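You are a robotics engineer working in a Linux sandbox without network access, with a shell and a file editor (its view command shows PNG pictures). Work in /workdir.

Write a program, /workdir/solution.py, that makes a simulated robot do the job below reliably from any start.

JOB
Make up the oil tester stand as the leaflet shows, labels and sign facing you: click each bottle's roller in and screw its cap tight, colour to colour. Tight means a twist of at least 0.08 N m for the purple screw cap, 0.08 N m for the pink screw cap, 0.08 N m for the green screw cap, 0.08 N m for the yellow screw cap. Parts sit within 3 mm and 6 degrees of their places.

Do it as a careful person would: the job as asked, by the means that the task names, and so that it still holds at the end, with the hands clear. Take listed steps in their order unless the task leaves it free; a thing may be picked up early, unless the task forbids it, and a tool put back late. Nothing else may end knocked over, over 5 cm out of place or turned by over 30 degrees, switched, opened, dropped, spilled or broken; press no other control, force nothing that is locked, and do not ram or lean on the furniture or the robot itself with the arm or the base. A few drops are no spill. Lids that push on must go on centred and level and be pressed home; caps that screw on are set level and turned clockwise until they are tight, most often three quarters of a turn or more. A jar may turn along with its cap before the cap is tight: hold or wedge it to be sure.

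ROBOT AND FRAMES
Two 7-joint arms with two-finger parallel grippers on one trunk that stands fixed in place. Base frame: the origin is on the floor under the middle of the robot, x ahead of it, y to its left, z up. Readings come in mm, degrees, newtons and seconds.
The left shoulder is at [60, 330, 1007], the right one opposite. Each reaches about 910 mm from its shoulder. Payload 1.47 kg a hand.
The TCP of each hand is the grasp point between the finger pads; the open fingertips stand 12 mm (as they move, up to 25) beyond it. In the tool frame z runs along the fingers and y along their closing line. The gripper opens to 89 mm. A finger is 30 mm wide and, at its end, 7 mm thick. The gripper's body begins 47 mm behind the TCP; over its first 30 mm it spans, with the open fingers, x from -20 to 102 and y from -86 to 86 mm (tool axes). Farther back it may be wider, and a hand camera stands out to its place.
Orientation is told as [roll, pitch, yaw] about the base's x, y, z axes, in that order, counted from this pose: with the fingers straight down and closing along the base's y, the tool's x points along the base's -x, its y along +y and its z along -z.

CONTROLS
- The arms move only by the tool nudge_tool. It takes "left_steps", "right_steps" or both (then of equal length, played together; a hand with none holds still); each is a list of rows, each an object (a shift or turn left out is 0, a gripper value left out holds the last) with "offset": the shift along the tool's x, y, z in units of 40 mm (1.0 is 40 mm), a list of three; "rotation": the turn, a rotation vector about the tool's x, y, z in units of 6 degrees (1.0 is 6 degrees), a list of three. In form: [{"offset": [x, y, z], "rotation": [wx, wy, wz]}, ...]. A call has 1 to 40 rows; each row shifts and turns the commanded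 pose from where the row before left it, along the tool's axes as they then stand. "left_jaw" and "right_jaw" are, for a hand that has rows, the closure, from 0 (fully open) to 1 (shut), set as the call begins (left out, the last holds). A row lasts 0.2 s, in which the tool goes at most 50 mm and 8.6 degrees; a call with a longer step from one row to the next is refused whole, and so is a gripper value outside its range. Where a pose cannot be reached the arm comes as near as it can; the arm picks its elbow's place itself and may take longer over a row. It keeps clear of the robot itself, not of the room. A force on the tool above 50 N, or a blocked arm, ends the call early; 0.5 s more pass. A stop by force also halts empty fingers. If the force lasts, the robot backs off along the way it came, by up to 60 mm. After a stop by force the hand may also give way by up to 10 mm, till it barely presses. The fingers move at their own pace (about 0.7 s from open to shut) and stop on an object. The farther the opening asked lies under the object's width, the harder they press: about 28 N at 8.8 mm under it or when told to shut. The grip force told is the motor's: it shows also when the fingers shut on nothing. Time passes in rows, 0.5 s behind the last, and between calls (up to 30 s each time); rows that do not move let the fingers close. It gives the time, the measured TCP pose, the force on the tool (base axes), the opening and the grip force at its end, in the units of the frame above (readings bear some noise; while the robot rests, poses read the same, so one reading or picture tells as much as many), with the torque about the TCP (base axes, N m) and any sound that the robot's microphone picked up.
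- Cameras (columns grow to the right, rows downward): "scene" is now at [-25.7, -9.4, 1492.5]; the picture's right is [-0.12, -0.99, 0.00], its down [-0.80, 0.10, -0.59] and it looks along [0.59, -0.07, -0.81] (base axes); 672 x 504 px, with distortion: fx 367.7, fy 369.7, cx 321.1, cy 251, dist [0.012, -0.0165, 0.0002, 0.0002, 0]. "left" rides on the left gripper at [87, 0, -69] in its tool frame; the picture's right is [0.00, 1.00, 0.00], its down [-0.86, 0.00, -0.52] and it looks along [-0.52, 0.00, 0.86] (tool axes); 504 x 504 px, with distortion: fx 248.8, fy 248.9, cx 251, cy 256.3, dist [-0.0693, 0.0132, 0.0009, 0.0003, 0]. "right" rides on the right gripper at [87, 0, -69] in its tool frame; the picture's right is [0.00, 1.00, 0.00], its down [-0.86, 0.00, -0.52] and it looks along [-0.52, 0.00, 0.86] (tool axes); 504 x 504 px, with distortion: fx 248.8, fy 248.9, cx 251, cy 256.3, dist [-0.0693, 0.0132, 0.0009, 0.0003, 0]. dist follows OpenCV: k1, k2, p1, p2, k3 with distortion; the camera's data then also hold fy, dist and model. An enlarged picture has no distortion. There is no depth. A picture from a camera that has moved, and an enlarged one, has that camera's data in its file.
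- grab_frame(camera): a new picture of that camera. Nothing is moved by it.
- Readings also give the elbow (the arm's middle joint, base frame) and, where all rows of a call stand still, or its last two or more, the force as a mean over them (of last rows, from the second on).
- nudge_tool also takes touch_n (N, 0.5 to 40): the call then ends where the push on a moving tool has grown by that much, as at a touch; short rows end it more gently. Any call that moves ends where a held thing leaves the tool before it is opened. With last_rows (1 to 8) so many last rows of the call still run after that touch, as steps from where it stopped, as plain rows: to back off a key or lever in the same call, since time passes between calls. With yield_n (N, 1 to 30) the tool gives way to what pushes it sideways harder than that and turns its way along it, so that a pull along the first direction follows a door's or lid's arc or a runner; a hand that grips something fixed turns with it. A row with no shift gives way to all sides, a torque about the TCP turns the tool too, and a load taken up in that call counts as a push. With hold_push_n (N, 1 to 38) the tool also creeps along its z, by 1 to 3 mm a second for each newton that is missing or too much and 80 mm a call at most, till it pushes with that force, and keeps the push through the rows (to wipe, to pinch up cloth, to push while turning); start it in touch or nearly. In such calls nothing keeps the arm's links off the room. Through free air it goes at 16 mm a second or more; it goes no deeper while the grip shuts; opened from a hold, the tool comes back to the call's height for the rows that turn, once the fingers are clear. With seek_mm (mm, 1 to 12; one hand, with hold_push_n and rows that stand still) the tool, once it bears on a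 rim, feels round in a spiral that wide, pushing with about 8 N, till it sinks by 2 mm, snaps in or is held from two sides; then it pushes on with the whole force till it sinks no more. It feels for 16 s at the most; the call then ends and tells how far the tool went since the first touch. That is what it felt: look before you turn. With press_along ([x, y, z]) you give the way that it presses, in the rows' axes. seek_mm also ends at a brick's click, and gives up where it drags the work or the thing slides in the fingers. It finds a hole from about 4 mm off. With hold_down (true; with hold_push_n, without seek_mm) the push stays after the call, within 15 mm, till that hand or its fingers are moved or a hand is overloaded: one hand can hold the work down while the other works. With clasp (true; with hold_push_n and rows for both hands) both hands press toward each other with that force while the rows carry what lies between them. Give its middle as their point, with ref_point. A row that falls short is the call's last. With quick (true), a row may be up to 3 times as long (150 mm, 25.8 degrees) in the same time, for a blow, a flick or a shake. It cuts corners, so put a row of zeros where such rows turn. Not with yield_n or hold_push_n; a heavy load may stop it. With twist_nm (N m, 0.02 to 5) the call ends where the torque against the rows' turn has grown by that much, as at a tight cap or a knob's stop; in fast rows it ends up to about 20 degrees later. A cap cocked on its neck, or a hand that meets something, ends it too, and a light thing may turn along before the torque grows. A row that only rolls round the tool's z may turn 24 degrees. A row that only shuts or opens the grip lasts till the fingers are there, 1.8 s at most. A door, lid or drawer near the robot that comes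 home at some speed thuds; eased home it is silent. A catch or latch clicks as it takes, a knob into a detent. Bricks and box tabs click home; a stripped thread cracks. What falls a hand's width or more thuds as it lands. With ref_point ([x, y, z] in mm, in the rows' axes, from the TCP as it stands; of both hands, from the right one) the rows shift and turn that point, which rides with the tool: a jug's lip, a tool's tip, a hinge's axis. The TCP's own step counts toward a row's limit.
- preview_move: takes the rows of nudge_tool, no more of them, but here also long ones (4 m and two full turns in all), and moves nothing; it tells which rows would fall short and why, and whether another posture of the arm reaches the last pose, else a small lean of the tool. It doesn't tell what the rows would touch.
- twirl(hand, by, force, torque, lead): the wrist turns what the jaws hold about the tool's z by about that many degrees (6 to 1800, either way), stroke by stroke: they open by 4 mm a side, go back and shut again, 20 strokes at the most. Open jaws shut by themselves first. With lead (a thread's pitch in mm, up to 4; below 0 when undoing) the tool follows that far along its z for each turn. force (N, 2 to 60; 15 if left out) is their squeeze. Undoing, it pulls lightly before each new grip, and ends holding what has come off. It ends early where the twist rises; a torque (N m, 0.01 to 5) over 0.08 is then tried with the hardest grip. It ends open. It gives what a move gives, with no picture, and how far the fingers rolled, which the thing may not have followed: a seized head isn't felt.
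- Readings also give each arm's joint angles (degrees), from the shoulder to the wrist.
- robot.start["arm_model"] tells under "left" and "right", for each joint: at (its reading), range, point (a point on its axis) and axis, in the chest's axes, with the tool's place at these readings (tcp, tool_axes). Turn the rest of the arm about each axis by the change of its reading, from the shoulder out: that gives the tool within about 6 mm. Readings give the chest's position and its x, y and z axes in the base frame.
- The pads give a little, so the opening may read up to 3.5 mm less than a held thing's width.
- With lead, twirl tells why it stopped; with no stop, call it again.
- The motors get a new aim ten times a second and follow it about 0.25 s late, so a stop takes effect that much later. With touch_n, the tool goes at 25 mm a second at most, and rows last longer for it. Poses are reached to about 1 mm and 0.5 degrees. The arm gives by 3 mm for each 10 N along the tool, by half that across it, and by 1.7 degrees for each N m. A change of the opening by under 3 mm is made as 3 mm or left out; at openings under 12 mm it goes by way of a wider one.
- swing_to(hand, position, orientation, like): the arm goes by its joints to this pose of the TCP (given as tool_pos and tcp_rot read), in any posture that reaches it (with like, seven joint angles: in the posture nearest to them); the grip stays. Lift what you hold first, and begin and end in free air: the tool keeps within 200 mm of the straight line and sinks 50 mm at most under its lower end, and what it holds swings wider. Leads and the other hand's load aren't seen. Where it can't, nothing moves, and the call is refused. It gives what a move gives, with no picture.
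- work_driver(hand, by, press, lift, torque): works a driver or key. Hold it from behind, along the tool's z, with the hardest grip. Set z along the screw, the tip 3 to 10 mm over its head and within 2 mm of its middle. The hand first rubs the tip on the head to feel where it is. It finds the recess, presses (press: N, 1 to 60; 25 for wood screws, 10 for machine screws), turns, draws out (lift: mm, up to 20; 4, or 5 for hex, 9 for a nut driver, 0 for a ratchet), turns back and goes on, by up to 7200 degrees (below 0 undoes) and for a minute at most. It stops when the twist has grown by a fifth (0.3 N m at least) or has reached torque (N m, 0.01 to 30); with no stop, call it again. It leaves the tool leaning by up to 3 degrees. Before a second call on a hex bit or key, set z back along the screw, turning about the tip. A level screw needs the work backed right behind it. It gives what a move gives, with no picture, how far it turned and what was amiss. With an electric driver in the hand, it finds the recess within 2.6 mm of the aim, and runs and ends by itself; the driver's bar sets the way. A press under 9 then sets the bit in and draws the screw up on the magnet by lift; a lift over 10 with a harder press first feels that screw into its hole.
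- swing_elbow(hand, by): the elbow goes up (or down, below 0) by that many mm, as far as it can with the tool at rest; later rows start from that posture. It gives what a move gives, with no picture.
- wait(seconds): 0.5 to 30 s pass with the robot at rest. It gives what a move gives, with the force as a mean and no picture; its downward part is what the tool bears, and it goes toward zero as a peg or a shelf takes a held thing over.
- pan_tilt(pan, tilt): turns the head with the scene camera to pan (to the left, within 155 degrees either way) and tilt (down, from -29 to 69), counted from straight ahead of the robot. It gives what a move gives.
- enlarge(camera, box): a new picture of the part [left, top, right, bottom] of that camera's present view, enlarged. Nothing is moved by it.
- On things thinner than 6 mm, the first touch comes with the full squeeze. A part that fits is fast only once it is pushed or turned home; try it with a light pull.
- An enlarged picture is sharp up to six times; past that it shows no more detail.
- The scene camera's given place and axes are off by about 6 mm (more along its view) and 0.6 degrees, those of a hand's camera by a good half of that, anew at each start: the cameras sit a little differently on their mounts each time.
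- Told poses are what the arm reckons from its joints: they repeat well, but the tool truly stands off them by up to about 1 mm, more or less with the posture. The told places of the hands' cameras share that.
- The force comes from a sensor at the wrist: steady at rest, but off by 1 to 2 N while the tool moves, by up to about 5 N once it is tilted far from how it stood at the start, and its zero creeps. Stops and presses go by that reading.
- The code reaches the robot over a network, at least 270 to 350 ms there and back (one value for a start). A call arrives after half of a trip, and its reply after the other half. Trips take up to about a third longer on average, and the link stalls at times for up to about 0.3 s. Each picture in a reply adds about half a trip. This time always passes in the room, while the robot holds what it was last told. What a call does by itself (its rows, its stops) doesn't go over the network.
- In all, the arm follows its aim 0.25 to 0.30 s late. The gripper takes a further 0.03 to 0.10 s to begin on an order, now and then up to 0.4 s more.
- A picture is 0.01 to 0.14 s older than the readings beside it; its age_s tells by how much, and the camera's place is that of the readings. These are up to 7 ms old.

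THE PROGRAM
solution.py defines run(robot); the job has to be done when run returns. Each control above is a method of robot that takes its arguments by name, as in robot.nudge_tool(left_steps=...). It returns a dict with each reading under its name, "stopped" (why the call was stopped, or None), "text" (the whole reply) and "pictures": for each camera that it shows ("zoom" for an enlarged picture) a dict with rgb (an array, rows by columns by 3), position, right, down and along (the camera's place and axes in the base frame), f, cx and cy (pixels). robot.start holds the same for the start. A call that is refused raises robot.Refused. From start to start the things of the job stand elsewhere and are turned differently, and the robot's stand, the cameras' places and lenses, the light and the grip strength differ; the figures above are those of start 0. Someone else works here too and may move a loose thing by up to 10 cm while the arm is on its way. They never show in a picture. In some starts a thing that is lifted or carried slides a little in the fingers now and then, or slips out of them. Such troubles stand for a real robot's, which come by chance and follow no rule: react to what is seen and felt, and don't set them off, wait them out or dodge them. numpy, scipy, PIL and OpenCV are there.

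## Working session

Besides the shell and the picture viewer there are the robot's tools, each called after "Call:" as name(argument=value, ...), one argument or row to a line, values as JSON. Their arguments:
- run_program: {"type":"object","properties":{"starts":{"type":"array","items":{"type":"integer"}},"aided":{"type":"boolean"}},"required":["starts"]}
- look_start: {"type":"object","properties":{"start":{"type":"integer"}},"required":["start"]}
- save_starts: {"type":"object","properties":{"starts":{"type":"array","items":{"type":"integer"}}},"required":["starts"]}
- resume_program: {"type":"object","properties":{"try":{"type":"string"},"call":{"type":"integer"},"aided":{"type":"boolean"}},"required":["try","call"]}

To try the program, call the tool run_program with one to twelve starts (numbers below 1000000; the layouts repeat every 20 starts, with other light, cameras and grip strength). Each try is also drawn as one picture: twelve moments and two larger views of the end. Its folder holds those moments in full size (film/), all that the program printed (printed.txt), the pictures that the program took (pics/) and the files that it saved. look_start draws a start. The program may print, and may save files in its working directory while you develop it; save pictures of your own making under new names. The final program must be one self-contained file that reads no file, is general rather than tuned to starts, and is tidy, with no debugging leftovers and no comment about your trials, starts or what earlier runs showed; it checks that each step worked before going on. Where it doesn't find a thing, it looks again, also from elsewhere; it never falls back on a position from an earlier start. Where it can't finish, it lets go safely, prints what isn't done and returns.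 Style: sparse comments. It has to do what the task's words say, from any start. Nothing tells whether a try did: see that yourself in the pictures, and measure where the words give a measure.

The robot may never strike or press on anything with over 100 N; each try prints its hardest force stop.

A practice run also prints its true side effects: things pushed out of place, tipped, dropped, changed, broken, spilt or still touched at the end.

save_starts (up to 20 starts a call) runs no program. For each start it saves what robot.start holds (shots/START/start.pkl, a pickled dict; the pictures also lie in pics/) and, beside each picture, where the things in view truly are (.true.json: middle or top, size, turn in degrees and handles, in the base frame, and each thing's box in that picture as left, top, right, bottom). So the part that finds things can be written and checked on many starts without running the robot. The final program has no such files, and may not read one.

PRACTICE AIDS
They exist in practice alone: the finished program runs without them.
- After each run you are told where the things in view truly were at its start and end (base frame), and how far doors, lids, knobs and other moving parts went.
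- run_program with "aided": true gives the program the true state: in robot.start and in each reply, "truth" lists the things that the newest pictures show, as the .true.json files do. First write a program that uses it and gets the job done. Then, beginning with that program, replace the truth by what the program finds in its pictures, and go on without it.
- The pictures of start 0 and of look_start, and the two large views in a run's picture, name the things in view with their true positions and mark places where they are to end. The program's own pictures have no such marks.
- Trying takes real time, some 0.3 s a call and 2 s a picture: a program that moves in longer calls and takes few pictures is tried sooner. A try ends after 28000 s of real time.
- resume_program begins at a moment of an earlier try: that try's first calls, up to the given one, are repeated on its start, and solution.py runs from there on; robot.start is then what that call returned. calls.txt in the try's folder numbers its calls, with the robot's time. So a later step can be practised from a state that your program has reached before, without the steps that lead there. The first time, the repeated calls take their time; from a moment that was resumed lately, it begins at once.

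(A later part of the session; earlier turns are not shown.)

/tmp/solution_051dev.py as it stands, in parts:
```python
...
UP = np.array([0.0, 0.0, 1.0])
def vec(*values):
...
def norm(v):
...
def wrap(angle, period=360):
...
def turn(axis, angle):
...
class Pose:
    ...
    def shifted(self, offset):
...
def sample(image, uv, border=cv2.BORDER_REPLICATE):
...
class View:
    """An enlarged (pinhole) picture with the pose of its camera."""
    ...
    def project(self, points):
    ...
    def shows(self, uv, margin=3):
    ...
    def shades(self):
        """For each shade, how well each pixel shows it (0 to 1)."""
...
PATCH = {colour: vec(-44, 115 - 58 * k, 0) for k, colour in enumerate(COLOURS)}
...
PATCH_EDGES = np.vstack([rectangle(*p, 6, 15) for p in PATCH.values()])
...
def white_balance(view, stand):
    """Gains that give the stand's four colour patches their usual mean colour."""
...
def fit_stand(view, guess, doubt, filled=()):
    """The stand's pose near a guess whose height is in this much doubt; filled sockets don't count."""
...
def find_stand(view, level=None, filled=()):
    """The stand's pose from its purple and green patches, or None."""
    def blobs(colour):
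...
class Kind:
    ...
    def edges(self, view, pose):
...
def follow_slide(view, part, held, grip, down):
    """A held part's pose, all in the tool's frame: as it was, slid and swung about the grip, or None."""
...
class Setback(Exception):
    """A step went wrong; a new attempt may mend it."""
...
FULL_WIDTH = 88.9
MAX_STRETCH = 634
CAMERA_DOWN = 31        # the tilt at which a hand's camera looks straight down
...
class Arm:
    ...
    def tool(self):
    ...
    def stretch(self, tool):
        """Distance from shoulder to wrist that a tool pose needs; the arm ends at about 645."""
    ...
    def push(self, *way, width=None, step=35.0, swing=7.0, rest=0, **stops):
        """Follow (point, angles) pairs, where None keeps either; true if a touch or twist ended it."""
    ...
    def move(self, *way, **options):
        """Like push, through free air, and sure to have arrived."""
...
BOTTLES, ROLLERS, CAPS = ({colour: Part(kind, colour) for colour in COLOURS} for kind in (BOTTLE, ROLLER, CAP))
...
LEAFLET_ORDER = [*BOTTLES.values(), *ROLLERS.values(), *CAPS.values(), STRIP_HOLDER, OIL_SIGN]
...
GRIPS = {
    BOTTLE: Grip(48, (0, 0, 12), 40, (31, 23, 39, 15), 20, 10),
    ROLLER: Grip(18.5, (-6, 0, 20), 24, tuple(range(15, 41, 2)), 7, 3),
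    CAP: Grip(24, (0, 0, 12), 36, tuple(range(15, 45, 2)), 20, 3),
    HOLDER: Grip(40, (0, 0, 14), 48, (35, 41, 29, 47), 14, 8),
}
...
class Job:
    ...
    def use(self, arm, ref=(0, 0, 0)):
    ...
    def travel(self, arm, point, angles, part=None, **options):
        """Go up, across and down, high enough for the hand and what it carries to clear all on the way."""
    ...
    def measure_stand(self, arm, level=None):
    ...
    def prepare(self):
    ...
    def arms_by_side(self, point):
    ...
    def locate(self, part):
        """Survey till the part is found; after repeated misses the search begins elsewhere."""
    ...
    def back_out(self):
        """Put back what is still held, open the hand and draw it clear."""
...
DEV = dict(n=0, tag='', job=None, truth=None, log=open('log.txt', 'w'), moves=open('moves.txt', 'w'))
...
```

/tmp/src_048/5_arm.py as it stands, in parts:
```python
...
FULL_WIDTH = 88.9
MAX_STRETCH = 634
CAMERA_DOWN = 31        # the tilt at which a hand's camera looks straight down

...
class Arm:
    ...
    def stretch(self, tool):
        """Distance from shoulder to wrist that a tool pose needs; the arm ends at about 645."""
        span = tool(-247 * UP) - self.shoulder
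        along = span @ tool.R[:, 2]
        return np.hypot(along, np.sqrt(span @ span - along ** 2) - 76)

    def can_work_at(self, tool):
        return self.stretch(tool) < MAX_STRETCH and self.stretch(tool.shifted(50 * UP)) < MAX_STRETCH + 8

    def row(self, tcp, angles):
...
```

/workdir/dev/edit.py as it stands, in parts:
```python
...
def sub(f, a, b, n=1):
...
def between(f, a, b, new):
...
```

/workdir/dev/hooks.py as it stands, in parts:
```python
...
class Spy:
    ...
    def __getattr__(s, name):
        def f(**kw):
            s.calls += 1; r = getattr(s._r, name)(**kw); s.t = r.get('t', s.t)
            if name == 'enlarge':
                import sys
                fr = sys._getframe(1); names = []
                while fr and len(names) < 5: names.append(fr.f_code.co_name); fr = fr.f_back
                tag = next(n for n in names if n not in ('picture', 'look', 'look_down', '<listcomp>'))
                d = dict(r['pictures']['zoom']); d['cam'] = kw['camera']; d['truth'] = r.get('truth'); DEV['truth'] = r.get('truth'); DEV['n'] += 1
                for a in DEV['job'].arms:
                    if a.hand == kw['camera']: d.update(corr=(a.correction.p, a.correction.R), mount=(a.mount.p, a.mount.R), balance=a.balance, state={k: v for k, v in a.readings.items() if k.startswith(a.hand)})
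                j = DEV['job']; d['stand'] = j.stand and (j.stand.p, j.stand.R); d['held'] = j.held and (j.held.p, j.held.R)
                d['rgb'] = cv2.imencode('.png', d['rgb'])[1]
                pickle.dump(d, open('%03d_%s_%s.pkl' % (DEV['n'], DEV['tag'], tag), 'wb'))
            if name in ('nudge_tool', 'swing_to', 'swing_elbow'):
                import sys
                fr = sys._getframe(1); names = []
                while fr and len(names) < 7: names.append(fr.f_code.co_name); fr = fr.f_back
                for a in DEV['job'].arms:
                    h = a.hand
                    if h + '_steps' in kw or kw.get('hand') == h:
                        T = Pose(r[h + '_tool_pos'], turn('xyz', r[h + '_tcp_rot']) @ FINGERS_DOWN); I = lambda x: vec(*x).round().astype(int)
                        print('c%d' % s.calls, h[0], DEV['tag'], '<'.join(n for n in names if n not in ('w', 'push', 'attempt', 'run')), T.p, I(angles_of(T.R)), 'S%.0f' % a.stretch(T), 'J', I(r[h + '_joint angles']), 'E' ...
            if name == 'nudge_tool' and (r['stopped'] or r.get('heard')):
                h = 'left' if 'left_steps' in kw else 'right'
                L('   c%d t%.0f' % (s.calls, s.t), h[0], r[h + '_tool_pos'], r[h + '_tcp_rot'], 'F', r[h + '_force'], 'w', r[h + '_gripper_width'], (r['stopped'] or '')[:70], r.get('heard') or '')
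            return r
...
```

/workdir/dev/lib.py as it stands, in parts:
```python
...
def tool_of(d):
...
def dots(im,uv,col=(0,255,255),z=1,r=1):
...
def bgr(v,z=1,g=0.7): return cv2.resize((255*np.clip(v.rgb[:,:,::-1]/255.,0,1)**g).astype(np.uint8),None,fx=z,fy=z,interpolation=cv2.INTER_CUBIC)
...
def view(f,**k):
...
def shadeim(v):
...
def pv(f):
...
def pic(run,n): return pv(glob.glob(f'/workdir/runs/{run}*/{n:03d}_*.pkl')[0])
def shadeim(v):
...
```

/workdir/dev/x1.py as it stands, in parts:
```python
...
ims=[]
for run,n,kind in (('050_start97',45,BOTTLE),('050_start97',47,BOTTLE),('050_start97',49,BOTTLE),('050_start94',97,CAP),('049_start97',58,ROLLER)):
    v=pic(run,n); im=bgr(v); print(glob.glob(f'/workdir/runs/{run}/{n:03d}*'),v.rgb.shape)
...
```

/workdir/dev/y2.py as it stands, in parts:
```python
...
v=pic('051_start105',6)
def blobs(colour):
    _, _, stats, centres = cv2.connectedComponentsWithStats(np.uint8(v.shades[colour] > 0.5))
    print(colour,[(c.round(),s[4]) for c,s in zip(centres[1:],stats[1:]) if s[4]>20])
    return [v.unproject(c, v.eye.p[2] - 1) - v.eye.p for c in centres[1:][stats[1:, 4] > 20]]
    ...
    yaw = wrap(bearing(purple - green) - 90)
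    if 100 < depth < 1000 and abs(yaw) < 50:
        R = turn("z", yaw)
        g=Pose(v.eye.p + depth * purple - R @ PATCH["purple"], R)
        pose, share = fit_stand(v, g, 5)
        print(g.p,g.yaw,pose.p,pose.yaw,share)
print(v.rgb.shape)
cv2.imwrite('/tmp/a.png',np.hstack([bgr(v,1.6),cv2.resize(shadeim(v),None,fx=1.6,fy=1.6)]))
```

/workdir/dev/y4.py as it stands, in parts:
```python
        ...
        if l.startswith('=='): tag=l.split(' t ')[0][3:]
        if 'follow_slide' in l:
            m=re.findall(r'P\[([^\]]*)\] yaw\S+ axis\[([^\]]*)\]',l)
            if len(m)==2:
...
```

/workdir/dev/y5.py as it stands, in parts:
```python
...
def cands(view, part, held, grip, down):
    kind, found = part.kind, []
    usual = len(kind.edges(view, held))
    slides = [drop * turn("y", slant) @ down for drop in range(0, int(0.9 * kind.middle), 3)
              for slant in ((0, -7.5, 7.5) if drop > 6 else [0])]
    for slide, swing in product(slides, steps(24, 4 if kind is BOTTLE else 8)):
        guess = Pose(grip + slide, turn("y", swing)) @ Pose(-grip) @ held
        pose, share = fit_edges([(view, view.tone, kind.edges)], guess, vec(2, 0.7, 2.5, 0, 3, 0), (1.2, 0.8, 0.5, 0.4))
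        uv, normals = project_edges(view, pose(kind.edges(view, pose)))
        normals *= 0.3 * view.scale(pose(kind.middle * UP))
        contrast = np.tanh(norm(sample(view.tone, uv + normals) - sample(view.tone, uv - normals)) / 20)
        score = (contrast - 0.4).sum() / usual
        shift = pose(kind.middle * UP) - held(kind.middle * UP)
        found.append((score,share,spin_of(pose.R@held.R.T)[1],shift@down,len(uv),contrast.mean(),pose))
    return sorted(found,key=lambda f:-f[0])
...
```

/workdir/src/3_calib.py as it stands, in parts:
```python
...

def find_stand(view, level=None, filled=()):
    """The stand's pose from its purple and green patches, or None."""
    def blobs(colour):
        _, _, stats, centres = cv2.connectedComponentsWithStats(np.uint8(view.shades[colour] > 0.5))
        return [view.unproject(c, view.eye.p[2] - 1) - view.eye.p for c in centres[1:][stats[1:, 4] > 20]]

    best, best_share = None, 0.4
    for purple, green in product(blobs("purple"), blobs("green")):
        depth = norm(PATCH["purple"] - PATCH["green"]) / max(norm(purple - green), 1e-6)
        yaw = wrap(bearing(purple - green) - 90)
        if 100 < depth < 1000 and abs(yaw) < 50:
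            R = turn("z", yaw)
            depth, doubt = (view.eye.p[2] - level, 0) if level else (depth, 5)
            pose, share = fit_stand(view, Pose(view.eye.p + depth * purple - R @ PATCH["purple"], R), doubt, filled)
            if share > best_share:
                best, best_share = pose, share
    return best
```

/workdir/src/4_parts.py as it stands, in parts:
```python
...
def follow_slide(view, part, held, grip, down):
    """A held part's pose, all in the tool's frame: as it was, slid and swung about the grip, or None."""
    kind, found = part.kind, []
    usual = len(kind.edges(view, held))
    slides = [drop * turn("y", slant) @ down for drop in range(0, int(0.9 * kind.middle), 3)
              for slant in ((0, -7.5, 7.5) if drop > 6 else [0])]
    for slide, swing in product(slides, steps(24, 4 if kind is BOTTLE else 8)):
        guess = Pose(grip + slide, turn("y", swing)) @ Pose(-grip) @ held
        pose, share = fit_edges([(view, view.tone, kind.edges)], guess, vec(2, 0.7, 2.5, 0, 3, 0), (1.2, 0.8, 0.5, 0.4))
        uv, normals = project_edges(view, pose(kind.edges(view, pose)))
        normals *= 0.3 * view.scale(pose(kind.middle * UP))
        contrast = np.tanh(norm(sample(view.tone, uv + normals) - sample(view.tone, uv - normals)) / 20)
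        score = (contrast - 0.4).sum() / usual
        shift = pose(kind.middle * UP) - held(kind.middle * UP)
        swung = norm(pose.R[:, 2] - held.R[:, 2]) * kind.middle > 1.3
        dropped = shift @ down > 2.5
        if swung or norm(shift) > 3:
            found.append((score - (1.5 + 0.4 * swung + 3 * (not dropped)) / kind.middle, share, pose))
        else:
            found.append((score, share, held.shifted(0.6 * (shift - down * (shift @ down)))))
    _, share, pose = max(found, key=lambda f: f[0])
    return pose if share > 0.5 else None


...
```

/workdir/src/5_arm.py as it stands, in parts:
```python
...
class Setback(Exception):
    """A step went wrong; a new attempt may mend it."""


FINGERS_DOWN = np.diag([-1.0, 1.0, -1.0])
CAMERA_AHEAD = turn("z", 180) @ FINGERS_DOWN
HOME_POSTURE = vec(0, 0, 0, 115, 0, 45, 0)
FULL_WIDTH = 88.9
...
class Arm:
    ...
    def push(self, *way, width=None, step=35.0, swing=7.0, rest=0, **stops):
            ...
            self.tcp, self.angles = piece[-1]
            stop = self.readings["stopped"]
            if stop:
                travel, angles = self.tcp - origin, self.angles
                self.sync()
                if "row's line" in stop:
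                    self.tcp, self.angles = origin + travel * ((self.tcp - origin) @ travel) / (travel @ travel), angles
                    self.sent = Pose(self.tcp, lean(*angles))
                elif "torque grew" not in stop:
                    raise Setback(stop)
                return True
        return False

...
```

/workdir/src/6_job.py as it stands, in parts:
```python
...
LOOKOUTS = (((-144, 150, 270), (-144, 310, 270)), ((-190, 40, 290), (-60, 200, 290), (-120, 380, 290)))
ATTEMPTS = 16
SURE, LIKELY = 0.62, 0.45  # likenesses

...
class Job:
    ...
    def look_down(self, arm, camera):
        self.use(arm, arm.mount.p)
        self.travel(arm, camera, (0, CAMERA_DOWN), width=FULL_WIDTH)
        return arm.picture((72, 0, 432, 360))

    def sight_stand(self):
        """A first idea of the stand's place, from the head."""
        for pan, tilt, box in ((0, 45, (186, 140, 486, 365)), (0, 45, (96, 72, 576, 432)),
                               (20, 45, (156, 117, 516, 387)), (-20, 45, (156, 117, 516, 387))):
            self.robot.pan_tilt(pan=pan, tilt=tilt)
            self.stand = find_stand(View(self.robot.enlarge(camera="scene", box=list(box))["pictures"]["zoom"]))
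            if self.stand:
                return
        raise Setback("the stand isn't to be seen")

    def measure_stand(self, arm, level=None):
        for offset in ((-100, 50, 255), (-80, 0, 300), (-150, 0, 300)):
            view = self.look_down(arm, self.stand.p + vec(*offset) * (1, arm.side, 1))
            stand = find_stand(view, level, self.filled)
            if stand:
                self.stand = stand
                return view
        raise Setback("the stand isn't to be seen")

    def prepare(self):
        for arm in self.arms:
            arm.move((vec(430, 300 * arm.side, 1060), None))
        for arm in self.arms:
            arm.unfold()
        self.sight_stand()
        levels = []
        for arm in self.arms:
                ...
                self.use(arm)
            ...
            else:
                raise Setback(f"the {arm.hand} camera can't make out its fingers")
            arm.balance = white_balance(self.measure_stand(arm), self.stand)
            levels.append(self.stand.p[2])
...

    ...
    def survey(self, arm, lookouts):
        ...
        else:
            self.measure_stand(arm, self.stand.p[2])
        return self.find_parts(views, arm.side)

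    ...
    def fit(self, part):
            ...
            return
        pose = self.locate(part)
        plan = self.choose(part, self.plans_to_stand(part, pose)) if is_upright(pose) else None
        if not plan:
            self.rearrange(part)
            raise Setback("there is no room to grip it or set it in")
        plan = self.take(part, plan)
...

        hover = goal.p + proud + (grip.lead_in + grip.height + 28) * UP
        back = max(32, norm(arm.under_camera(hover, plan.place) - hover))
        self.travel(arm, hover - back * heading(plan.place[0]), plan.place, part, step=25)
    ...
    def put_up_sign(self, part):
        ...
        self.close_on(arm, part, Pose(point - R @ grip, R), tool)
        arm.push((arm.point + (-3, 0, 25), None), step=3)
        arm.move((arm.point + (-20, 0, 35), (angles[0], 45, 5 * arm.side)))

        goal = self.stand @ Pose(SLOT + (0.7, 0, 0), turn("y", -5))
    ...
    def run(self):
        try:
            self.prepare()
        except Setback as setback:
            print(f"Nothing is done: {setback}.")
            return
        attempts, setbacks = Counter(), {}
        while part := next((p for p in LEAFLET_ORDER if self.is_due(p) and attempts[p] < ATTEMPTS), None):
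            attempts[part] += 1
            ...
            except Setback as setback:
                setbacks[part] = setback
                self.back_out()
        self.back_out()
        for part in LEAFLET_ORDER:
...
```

View /tmp/a.png

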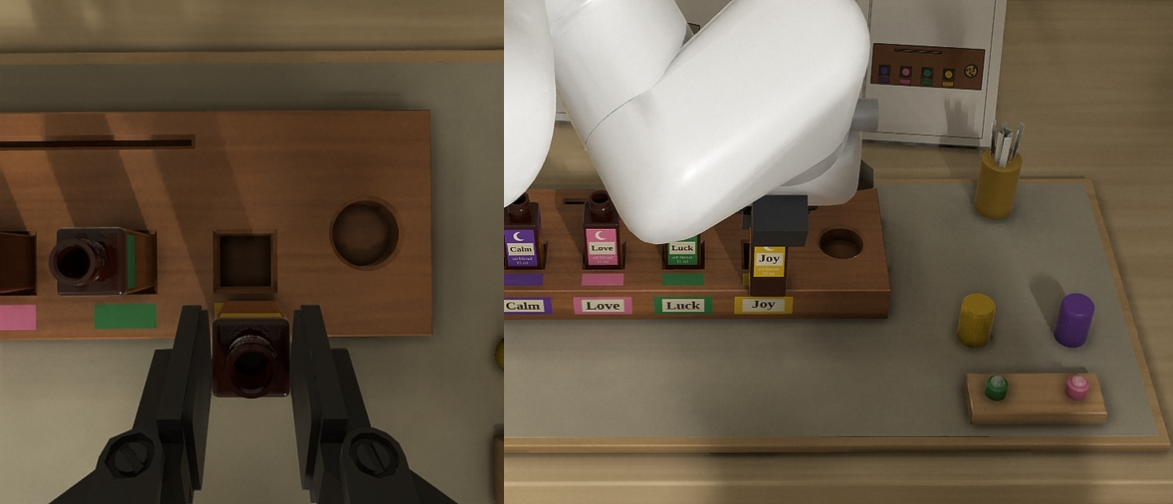

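```bash
cd /workdir/dev; cp -r ../src /tmp/src_051; cat > z1.py <<'E'
from edit import *
# stand
between(C,'def find_stand(','    def blobs(colour):','''def find_stand(view, heights, filled=()):
    """The stand's pose from its purple and green patches, or None; its top lies between these two heights."""
''')
sub(C,'''        if 100 < depth < 1000 and abs(yaw) < 50:
            R = turn("z", yaw)
            depth, doubt = (view.eye.p[2] - level, 0) if level else (depth, 5)
            pose, share = fit_stand(view, Pose(view.eye.p + depth * purple - R @ PATCH["purple"], R), doubt, filled)
            if share > best_share:
''','''        level = np.clip(view.eye.p[2] - depth, *heights)
        # The leaflet's drawings of the stand are too small, or cut off by the picture's edge.
        if abs((view.eye.p[2] - level) / depth - 1) < 0.2 and abs(yaw) < 50:
            R = turn("z", yaw)
            guess = Pose(view.eye.p + (view.eye.p[2] - level) * purple - R @ PATCH["purple"], R)
            pose, share = fit_stand(view, guess, min(np.ptp(heights), 5), filled)
            if share > best_share and view.shows(view.project(pose(PATCH_EDGES))).all():
''')
sub(J,'''            self.stand = find_stand(View(self.robot.enlarge(camera="scene", box=list(box))["pictures"]["zoom"]))
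''','''            view = View(self.robot.enlarge(camera="scene", box=list(box))["pictures"]["zoom"])
            self.stand = find_stand(view, TABLE_HEIGHTS)
''')
sub(J,'''    def measure_stand(self, arm, level=None):
''','''    def measure_stand(self, arm, doubt):
''')
sub(J,'find_stand(view, level, self.filled)','find_stand(view, self.stand.p[2] + vec(-doubt, doubt), self.filled)')
sub(J,'white_balance(self.measure_stand(arm), self.stand)','white_balance(self.measure_stand(arm, 50), self.stand)')
sub(J,'self.measure_stand(arm, self.stand.p[2])','self.measure_stand(arm, 0)')
sub(J,'ATTEMPTS = 16\n','TABLE_HEIGHTS = 600, 1000\nATTEMPTS = 16\n')
# slide
sub(P,'range(0, int(0.9 * kind.middle), 3)','range(0, kind.middle, 3)')
sub(P,'''        swung = norm(pose.R[:, 2] - held.R[:, 2]) * kind.middle > 1.3
        dropped = shift @ down > 2.5
        if swung or norm(shift) > 3:
            found.append((score - (1.5 + 0.4 * swung + 3 * (not dropped)) / kind.middle, share, pose))
''','''        swung = norm(pose.R[:, 2] - held.R[:, 2])
        dropped = shift @ down > 2.5
        if swung * kind.middle > 1.3 or norm(shift) > 3:
            found.append((score - (1.5 + 3 * swung + 3 * (not dropped)) / kind.middle, share, pose))
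''')
sub(J,'''        hover = goal.p + proud + (grip.lead_in + grip.height + 28) * UP
''','''        hover = goal.p + proud + (grip.lead_in + grip.height + max(28, 1.1 * part.kind.middle)) * UP
''')
# sign
sub(J,'''        pose = self.locate(part)
        arm, helper = self.arms_by_side(pose.p)
''','''        pose = self.locate(part)
        if abs(wrap(pose.yaw - self.stand.yaw)) > 30:
            raise Setback("it doesn't stand where it can be gripped")
        arm, helper = self.arms_by_side(pose.p)
''')
sub(J,'''        arm.push((arm.point + (-3, 0, 25), None), step=3)
        arm.move((arm.point + (-20, 0, 35), (angles[0], 45, 5 * arm.side)))
''','''        upright = Pose(pose.p, turn("z", pose.yaw))
        self.origin = upright @ Pose(R=turn("y", -5))
        arm.push((upright(grip + (-6, 0, 25)), None), step=3)
        arm.push((arm.point + (-35, 0, 35), (angles[0], 45, 5 * arm.side)))
''')
# room
sub(A,'''        return self.stretch(tool) < MAX_STRETCH and self.stretch(tool.shifted(50 * UP)) < MAX_STRETCH + 8
''','''        in_reach = self.stretch(tool) < MAX_STRETCH and self.stretch(tool.shifted(50 * UP)) < MAX_STRETCH + 8
        return in_reach and abs(tool(WRIST)[1]) < MAX_ASIDE
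''')
sub(A,'span = tool(-247 * UP) - self.shoulder','span = tool(WRIST) - self.shoulder')
sub(A,'MAX_STRETCH = 634\n','WRIST = vec(0, 0, -247)\nMAX_STRETCH = 634\nMAX_ASIDE = 550         # the wrists stay over the table\n')
sub(J,'''        self.use(arm, arm.mount.p)
        self.travel(arm, camera, (0, CAMERA_DOWN), width=FULL_WIDTH)
''','''        x, y, z = camera
        self.use(arm, arm.mount.p)
        self.travel(arm, vec(x, np.clip(y, -MAX_ASIDE, MAX_ASIDE), z), (0, CAMERA_DOWN), width=FULL_WIDTH)
''')
sub(H,"""'w', r[h + '_gripper_width'], file=DEV['moves']""","""'w', r[h + '_gripper_width'], 'cmd', np.round(a.sent.p, 2).tolist(), 'F', r[h + '_force'], file=DEV['moves']""")
E
python z1.py; cat edit.py; grep -n "stopped" ../runs/051_start100/log.txt | grep -i blocked | head -2 | cut -c1-250; grep -h -o "stopped in row [0-9]* ([a-z]* hand): .\{25\}" ../runs/0[345]*/log.txt | sed 's/row [0-9]* ([a-z]* hand)//' | sort | uniq -c
```

```text
P='/workdir/src/4_parts.py'; J='/workdir/src/6_job.py'; C='/workdir/src/3_calib.py'; V='/workdir/src/2_pictures.py'; G='/workdir/src/1_geometry.py'; A='/workdir/src/5_arm.py'; H='/workdir/dev/hooks.py'
def sub(f, a, b, n=1):
    s=open(f).read(); assert s.count(a)>=1, (f,a); assert n==0 or s.count(a)==n,(f,a,s.count(a)); open(f,'w').write(s.replace(a,b))
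def between(f, a, b, new):
    s=open(f).read(); i=s.index(a); k=s.index(b,i); open(f,'w').write(s[:i]+new+s[k:])
271:   c841 t1732 r [823.3, -433.6, 917.4] [-0.1, 56.0, -122.2] F [1.9, -0.4, -0.4] w 88.9 stopped in row 13 (right hand): the arm was blocked; the commanded pos 
272:  put_up_sign SETBACK stopped in row 13 (right hand): the arm was blocked; the commanded pose is now the measured one
    198 stopped in : the arm was blocked (fore
     12 stopped in : the arm was blocked (hand
     44 stopped in : the arm was blocked (uppe
     39 stopped in : the arm was blocked; the 
   2747 stopped in : the force on the tool cha
      6 stopped in : the force on the tool pas
     26 stopped in : the held thing left the t
   1223 stopped in : the torque grew by the am
```

```bash
cd /workdir/dev; cat > z2.py <<'E'
from edit import *
sub(A,'''    """A step went wrong; a new attempt may mend it."""
''','''    """A step went wrong; a new attempt may mend it."""


class Collision(Setback):
    """The arm met something, which isn't to be repeated often."""
''')
sub(A,'''                elif "torque grew" not in stop:
                    raise Setback(stop)
''','''                elif "torque grew" not in stop:
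                    raise (Setback if "left the tool" in stop else Collision)(stop)
''')
sub(J,'''        try:
            self.prepare()
        except Setback as setback:
            print(f"Nothing is done: {setback}.")
            return
''','''        for last_try in (False, False, True):
            try:
                self.prepare()
                break
            except Setback as setback:
                self.back_out()
                self.loose.clear()
                if last_try:
                    print(f"Nothing is done: {setback}.")
                    return
''')
sub(J,'''                setbacks[part] = setback
''','''                setbacks[part] = setback
                attempts[part] += 4 * isinstance(setback, Collision)
''')
E
python z2.py; cat > x8.py <<'E'
from lib import *
E=[]
for run in sorted(glob.glob('/workdir/runs/04[479]_*')+glob.glob('/workdir/runs/05[01]_*')):
    for f in sorted(glob.glob(run+'/*_stand.pkl'))[:3]:
        v=pv(f);sc=v.d['cam']=='scene'
        if not sc and abs(v.stand.p[2]-779)>50: continue
        s=find_stand(v,TABLE_HEIGHTS if sc else v.stand.p[2]+vec(-50,50))
        E.append((sc,*(s.p-(737,10,779)),s.yaw) if s else (sc,99,99,99,99))
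        if abs(np.array(E[-1])).max()>(30 if sc else 3): print(f,E[-1])
E=np.array(E)
for k in (0,1): print(k,(E[:,0]==k).sum(),abs(E[E[:,0]==k,1:]).max(0))
E
python x8.py
cat > y6.py <<'E'
from lib import *
import re
from multiprocessing import Pool
PARTS={str(p).replace(' ','-'):p for p in LEAFLET_ORDER}
def one(a):
    f,n,old=a
    g=glob.glob(os.path.dirname(f)+'/%03d_*_check_hold.pkl'%n)
    if not g: return
    v=pv(g[0]); part=PARTS[os.path.basename(g[0]).split('_')[1]]; v.eye=Pose(*v.d['mount'])@Pose(*v.d['corr']); h=Pose(*v.d['held'])
    s=follow_slide(v,part,h,vec(*GRIPS[part.kind].ref),-UP@tool_of(v.d).R)
    if (s is None)!=(old is None) or (s and norm(s.p-old)>1): return g[0],old,s and s.p,h.p
A=[]
for f in sorted(glob.glob('/workdir/runs/04[4-9]*/log.txt')+glob.glob('/workdir/runs/05*/log.txt')+glob.glob('/workdir/runs/03[48]*/log.txt')):
    for l in open(f):
        if 'follow_slide' in l:
            m=re.findall(r'P\[([^\]]*)\] yaw',l)
            old=np.array(m[0].split(),float) if len(m)==2 else None
            if '/03' in f and (old is None or norm(old-np.array(m[1].split(),float))<3): continue
            A.append((f,int(l.split()[2][1:]),old))
print(len(A))
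with Pool(os.cpu_count()) as p:
    for r in p.imap(one,A,8):
        if r: print(*r)
E
nproc; time OMP_NUM_THREADS=1 OPENBLAS_NUM_THREADS=1 timeout 560 python y6.py
```

```text
0 71 [1.75 1.81 2.4  0.29]
1 36 [14.58 21.83 19.96  0.83]
2
911
real	9m20.009s
user	0m0.495s
sys	0m0.048s
```

```bash
cd /workdir/dev; pkill -f y6.py; python - <<'E'
s=open('y6.py').read()
s=s.replace("if '/03' in f and (old is None or norm(old-np.array(m[1].split(),float))<3): continue","""K+=1
            if old is not None and norm(old-np.array(m[1].split(),float))<3 and ('/03' in f or K%8): continue""").replace('A=[]','A=[];K=0')
s=s[:s.index('with Pool')]+"for a in A:\n    r=one(a)\n    if r: print(*r,flush=True)\nprint('done')\n"
open('y6.py','w').write(s)
E
time timeout 560 python y6.py
```

```text
135
/workdir/runs/034_start27/038_yellow-bottle_check_hold.pkl [-19.2  -0.1  54.9] [-25.16  -0.05  52.88] [-24.72   0.    53.14]
/workdir/runs/034_start33/019_purple-bottle_check_hold.pkl [-25.7  -0.   71. ] [-26.24  -0.04  71.96] [-24.72  -0.    53.14]
/workdir/runs/044_start73/045_yellow-bottle_check_hold.pkl [-48.8  -0.   64.4] [-27.09   0.01  77.84] [-24.72  -0.    53.14]
/workdir/runs/046_start86/037_pink-bottle_check_hold.pkl [-25.3  -0.   77.6] [-27.86  -0.02  76.09] [-24.72   0.    53.14]
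/workdir/runs/051_start100/106_holder_check_hold.pkl [-37.2   0.   45.1] [-29.38   0.05  52.63] [-22.94  -0.    46.77]
done
real	3m45.514s
user	3m43.530s
sys	0m0.207s
```

```bash
cd /workdir; grep -A12 "follow_slide.* p45 " runs/044_start73/log.txt | cut -c1-190; echo; grep -A8 "follow_slide.* p37 " runs/046_start86/log.txt | cut -c1-190; echo;  grep -A8 "follow_slide.* p45 " runs/050_start97/log.txt | cut -c1-190; cd dev; cat > y7.py <<'E'
from y5 import *
ims=[]
for run,n,part in (('044_start73',45,BOTTLES['yellow']),('046_start86',37,BOTTLES['pink']),('050_start97',45,BOTTLES['yellow'])):
    v=pic(run,n); v.eye=Pose(*v.d['mount'])@Pose(*v.d['corr']); h=Pose(*v.d['held'])
    F=cands(v,part,h,vec(*GRIPS[part.kind].ref),-UP@tool_of(v.d).R); seen={}
    for f in F:
        k=round(f[2]/4)
        if k not in seen and len(seen)<6: seen[k]=f; print(np.array(f[:6]),f[-1].p)
    print()
    for f in list(seen.values())[:2]:
        im=bgr(v,1,0.5); dots(im,v.project(f[-1](part.kind.edges(v,f[-1])[:,0]))); ims.append(im)
cv2.imwrite('/tmp/a.png',np.vstack([np.hstack(ims[::2]),np.hstack(ims[1::2])]))
E
python y7.py
```

```text
  follow_slide c162 p45 P[-48.8  -0.   64.4] yaw-0.0 axis[ 39.3   0.  -41.7] exp P[-24.7  -0.   53.1] yaw-0.0 axis[ 29.5   0.  -49.1]
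  sight_place c163 p46 [719.1 -48.7 758.3] 
   c167 t326 l [710.1, -49.2, 858.2] [0.3, 43.2, -179.9] F [-0.7, 0.0, 0.8] w 25.9 stopped in row 8 (left hand): the force on the tool changed by as much 
  follow_slide c169 p47 P[-48.6  -0.   64.6] yaw-0.0 axis[ 39.3   0.  -41.7] exp P[-48.8  -0.   64.4] yaw-0.0 axis[ 39.3   0.  -41.7]
   c174 t336 l [710.0, -49.3, 858.1] [0.2, 43.2, -179.9] F [-0.4, -0.1, 0.2] w 25.9 stopped in row 6 (left hand): the force on the tool changed by as much 
  follow_slide c176 p48 P[-48.6   0.   64.6] yaw-0.0 axis[ 39.3   0.  -41.7] exp P[-48.6  -0.   64.6] yaw-0.0 axis[ 39.3   0.  -41.7]
   c180 t344 l [712.5, -49.3, 859.2] [0.2, 43.4, -179.9] F [1.0, 0.1, 1.0] w 25.9 stopped in row 5 (left hand): the force on the tool changed by as much 
  follow_slide c182 p49 P[-48.5   0.   64.6] yaw-0.0 axis[ 39.3   0.  -41.7] exp P[-48.6   0.   64.6] yaw-0.0 axis[ 39.3   0.  -41.7]
   c187 t354 l [709.9, -48.8, 857.8] [0.1, 43.2, -180.0] F [-1.2, 0.6, 1.3] w 25.9 stopped in row 6 (left hand): the force on the tool changed by as much 
  follow_slide c189 p50 P[-48.5   0.   64.6] yaw-0.0 axis[ 39.3   0.  -41.7] exp P[-48.5   0.   64.6] yaw-0.0 axis[ 39.3   0.  -41.7]
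   c194 t364 l [709.7, -47.7, 857.8] [0.0, 43.5, -179.9] F [-0.3, -0.1, 0.9] w 25.9 stopped in row 6 (left hand): the force on the tool changed by as much 
  follow_slide c196 p51 P[-48.5   0.   64.7] yaw-0.0 axis[ 39.3   0.  -41.7] exp P[-48.5   0.   64.6] yaw-0.0 axis[ 39.3   0.  -41.7]
   c201 t373 l [708.5, -48.7, 857.3] [0.5, 43.6, -179.9] F [-0.7, 0.0, 0.7] w 25.9 stopped in row 6 (left hand): the force on the tool changed by as much 

  follow_slide c129 p37 P[-25.3  -0.   77.6] yaw-0.0 axis[ 13.2   0.  -55.8] exp P[-24.7   0.   53.1] yaw-0.0 axis[ 29.5  -0.  -49.1]
  sight_place c130 p38 [718.   66.5 757.5] 
  seat SETBACK the right arm can't reach
  fit SETBACK the right arm can't reach
   c138 t297 r [741.2, -276.9, 833.3] [-0.2, 13.2, 157.7] F [0.0, -0.4, -0.3] w 26.0 stopped in row 8 (right hand): the force on the tool changed by as muc 
== pink bottle t 306.4 stand P[735.8   9.9 777.5] yaw-0.1 axis[ 0.  -0.  57.3]
  survey c147 p40  {'grB': [732, 220, 747], 'yeB': [735, 295, 747], 'siS': [810, 255, 750], 'piC': [665, 220, 747], 'grC': [665, 290, 747], 'puR': [602, 225, 751], 'yeR': [602, 280, 751], 'h
  label_mark c149 p41 1.0 
  find_label c149 p41 P[ 735.3 -275.6  747.5] yaw-20.0 axis[-0.   0.  57.3] 

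  follow_slide c161 p45 P[-45.6  -0.1  71.9] yaw-0.0 axis[ 35.    0.  -45.3] exp P[-24.7  -0.   53.1] yaw-0.0 axis[ 29.5   0.  -49.1]
  sight_place c162 p46 [718.9 -48.9 757.8] 
   c165 t335 l [710.6, -49.5, 860.6] [0.2, 37.8, 179.9] F [0.0, -0.1, 0.1] w 26.0 stopped in row 8 (left hand): the force on the tool changed by as much 
  follow_slide c167 p47 P[-45.5  -0.1  72. ] yaw-0.0 axis[ 35.    0.  -45.3] exp P[-45.6  -0.1  71.9] yaw-0.0 axis[ 35.    0.  -45.3]
   c172 t347 l [710.5, -49.3, 860.7] [0.3, 37.8, 179.9] F [-0.2, 0.2, 0.0] w 26.0 stopped in row 5 (left hand): the force on the tool changed by as much 
  follow_slide c174 p48 P[-45.6  -0.1  71.9] yaw-0.0 axis[ 35.    0.  -45.3] exp P[-45.5  -0.1  72. ] yaw-0.0 axis[ 35.    0.  -45.3]
   c178 t356 l [712.4, -49.2, 860.9] [0.2, 37.8, 179.9] F [-0.3, 0.2, 0.3] w 26.0 stopped in row 5 (left hand): the force on the tool changed by as much 
  follow_slide c180 p49 P[-45.5  -0.1  72. ] yaw-0.0 axis[ 35.    0.  -45.3] exp P[-45.6  -0.1  71.9] yaw-0.0 axis[ 35.    0.  -45.3]
   c184 t366 l [711.1, -48.1, 860.5] [0.2, 37.8, 179.9] F [-0.2, 0.2, 0.2] w 26.0 stopped in row 6 (left hand): the force on the tool changed by as much 
[  0.37   0.7   17.37  24.02 208.     0.75] [-27.09   0.01  77.84]
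[  0.35   0.51  23.43  31.91 214.     0.72] [-28.07   0.03  84.9 ]
[  0.32   0.6   10.49  23.56 201.     0.71] [-32.81   0.02  75.07]
[  0.31   0.54  19.22  28.99 209.     0.69] [-29.56  -0.41  81.72]
[  0.29   0.63   8.04  23.23 201.     0.68] [-34.79  -0.02  73.78]
[  0.27   0.61 -11.13  22.41 181.     0.69] [-47.53  -0.05  64.79]

[  0.4    0.72  17.68  22.94 210.     0.76] [-25.27  -0.    77.59]
[  0.35   0.59  25.23  31.25 216.     0.71] [-25.1   -0.03  85.37]
[  0.34   0.6   10.97  19.76 204.     0.72] [-29.42  -0.02  72.61]
[  0.34   0.62   8.63  21.39 200.     0.73] [-32.25   0.01  73.1 ]
[  0.31   0.55  21.89  18.9  213.     0.68] [-17.31   0.02  76.62]
[  0.27   0.57  -8.47  22.76 185.     0.68] [-44.98  -0.02  67.07]

[  0.42   0.75  -6.7   27.09 184.     0.83] [-45.58  -0.09  71.92]
[  0.39   0.76 -10.82  25.74 181.     0.82] [-47.65  -0.15  68.64]
[  0.39   0.73  -4.23  26.2  186.     0.8 ] [-43.02  -0.12  72.6 ]
[  0.38   0.78   2.5   26.18 189.     0.78] [-36.79  -0.06  76.4 ]
[  0.35   0.67 -19.08  25.55 183.     0.77] [-53.79  -0.12  63.16]
[  0.34   0.67 -17.03  26.01 183.     0.75] [-51.    -0.13  65.85]
```

View /tmp/a.png

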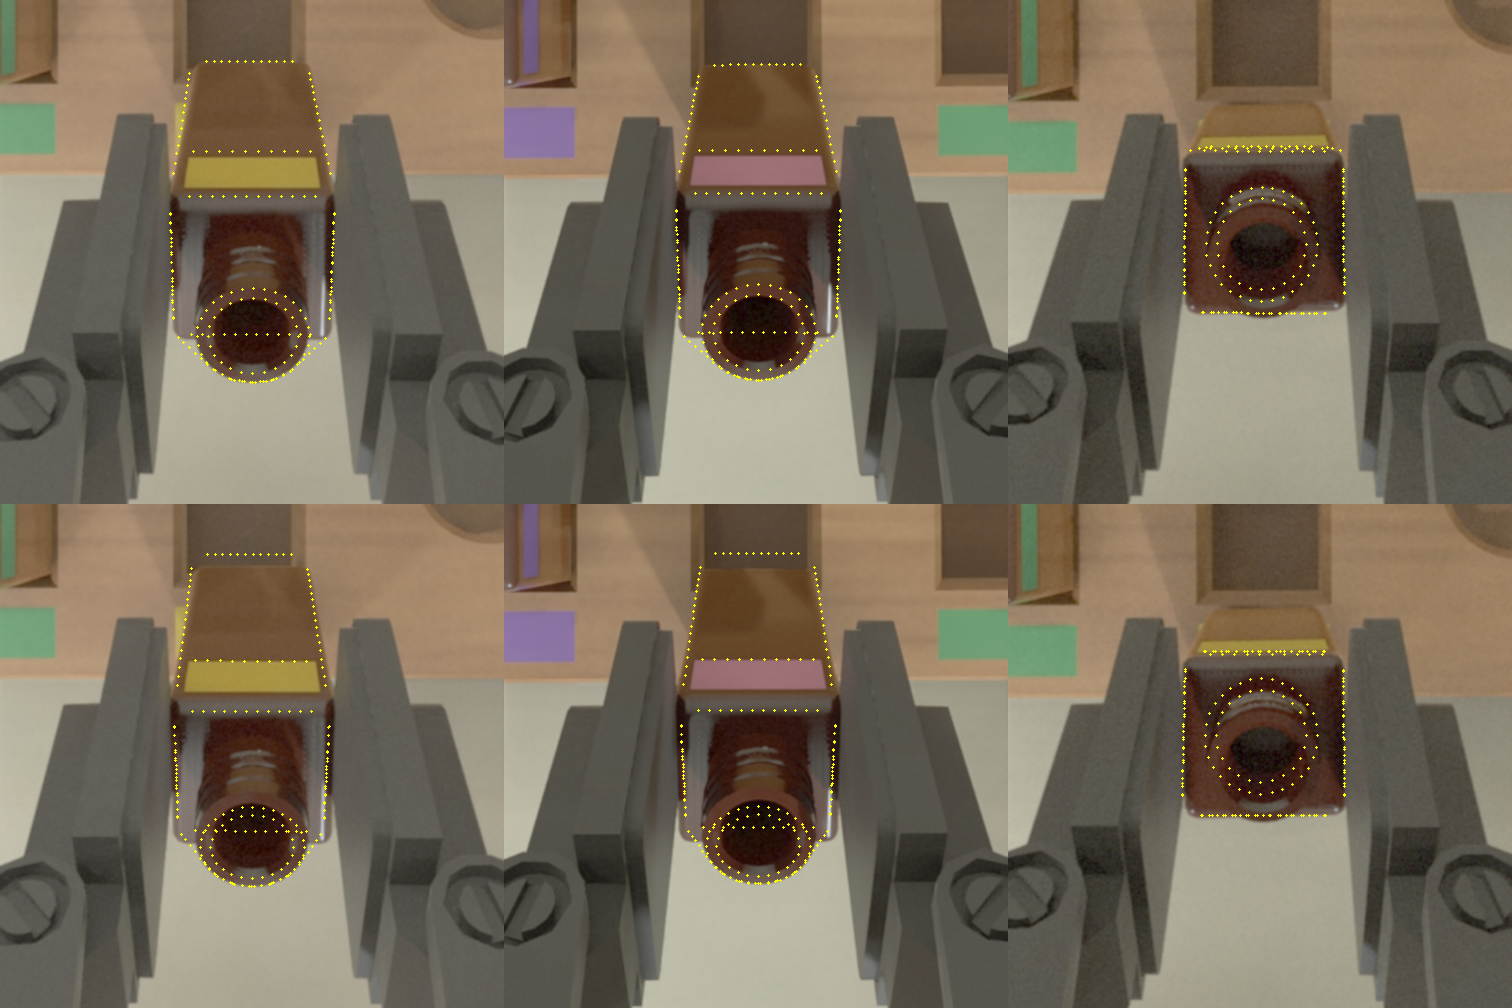

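```bash
cd /workdir/dev; cat > z3.py <<'E'
from edit import *
sub(P,'''    usual = len(kind.edges(view, held))
''','''    usual = len(kind.edges(view, held))
    back = kind.skin["own"][kind.skin["own"][:, 3] > 0.9, :3]
''')
sub(P,'''        score = (contrast - 0.4).sum() / usual
''','''        score = (contrast - 0.4).sum() / usual + 0.1 * sample(view.shades[part.colour], view.project(pose(back))).mean()
''')
E
python z3.py; sed -i 's/K%8/K%7/' y6.py; time timeout 570 python y6.py
```

```text
150
/workdir/runs/034_start27/038_yellow-bottle_check_hold.pkl [-19.2  -0.1  54.9] [-25.16  -0.05  52.88] [-24.72   0.    53.14]
/workdir/runs/034_start33/019_purple-bottle_check_hold.pkl [-25.7  -0.   71. ] [-26.24  -0.04  71.96] [-24.72  -0.    53.14]
/workdir/runs/044_start73/045_yellow-bottle_check_hold.pkl [-48.8  -0.   64.4] [-27.09   0.01  77.84] [-24.72  -0.    53.14]
/workdir/runs/046_start86/037_pink-bottle_check_hold.pkl [-25.3  -0.   77.6] [-27.86  -0.02  76.09] [-24.72   0.    53.14]
/workdir/runs/050_start97/045_yellow-bottle_check_hold.pkl [-45.6  -0.1  71.9] [-44.47  -0.17  70.34] [-24.72  -0.    53.14]
/workdir/runs/051_start100/106_holder_check_hold.pkl [-37.2   0.   45.1] [-29.59   0.04  52.77] [-22.94  -0.    46.77]
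done
real	4m15.441s
user	4m10.615s
sys	0m1.220s
```

```bash
cd /workdir/dev; cat > y7.py <<'E'
from y5 import *
ims=[]
for run,n,part in (('050_start97',45,BOTTLES['yellow']),):
    v=pic(run,n); v.eye=Pose(*v.d['mount'])@Pose(*v.d['corr']); h=Pose(*v.d['held'])
    F=cands(v,part,h,vec(*GRIPS[part.kind].ref),-UP@tool_of(v.d).R); seen={}
    back = part.kind.skin["own"][part.kind.skin["own"][:, 3] > 0.9, :3]
    for f in F:
        k=round(f[2]/2)
        if k not in seen and -4<k<6: seen[k]=f; print(np.array(f[:6]),f[-1].p, sample(v.shades['yellow'],v.project(f[-1](back))).mean())
    for k in sorted(seen)[-6:]:
        f=seen[k];im=bgr(v,1,0.5); dots(im,v.project(f[-1](part.kind.edges(v,f[-1])[:,0])));dots(im,v.project(f[-1](back)),(255,0,0),r=2); cv2.putText(im,'%.1f'%f[2],(10,30),0,1,(0,0,0),2); ims.append(im)
ims[0]=shadeim(v)
cv2.imwrite('/tmp/a.png',np.vstack([np.hstack(ims[:3]),np.hstack(ims[3:])]))
E
python y7.py
```

```text
[  0.42   0.75  -6.7   27.09 184.     0.83] [-45.58  -0.09  71.92] 0.07690591
[  0.39   0.73  -4.23  26.2  186.     0.8 ] [-43.02  -0.12  72.6 ] 0.415109
[  0.38   0.78   2.5   26.18 189.     0.78] [-36.79  -0.06  76.4 ] 1.0
[  0.34   0.67   5.91  25.66 195.     0.74] [-32.63  -0.05  78.11] 0.5
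[  0.32   0.66  -0.72  27.28 186.     0.73] [-39.86  -0.1   75.87] 0.993499
[  0.3    0.63   8.73  26.28 197.     0.69] [-30.13  -0.1   80.07] 0.30323136
[  0.29   0.69  -2.99  26.78 185.     0.7 ] [-43.45  -0.07  73.07] 0.0
[  0.27   0.6    4.06  26.7  189.     0.67] [-33.36  -0.11  79.  ] 0.0
[  0.2    0.52   9.85  25.34 198.     0.6 ] [-29.34  -0.1   79.32] 0.5
```

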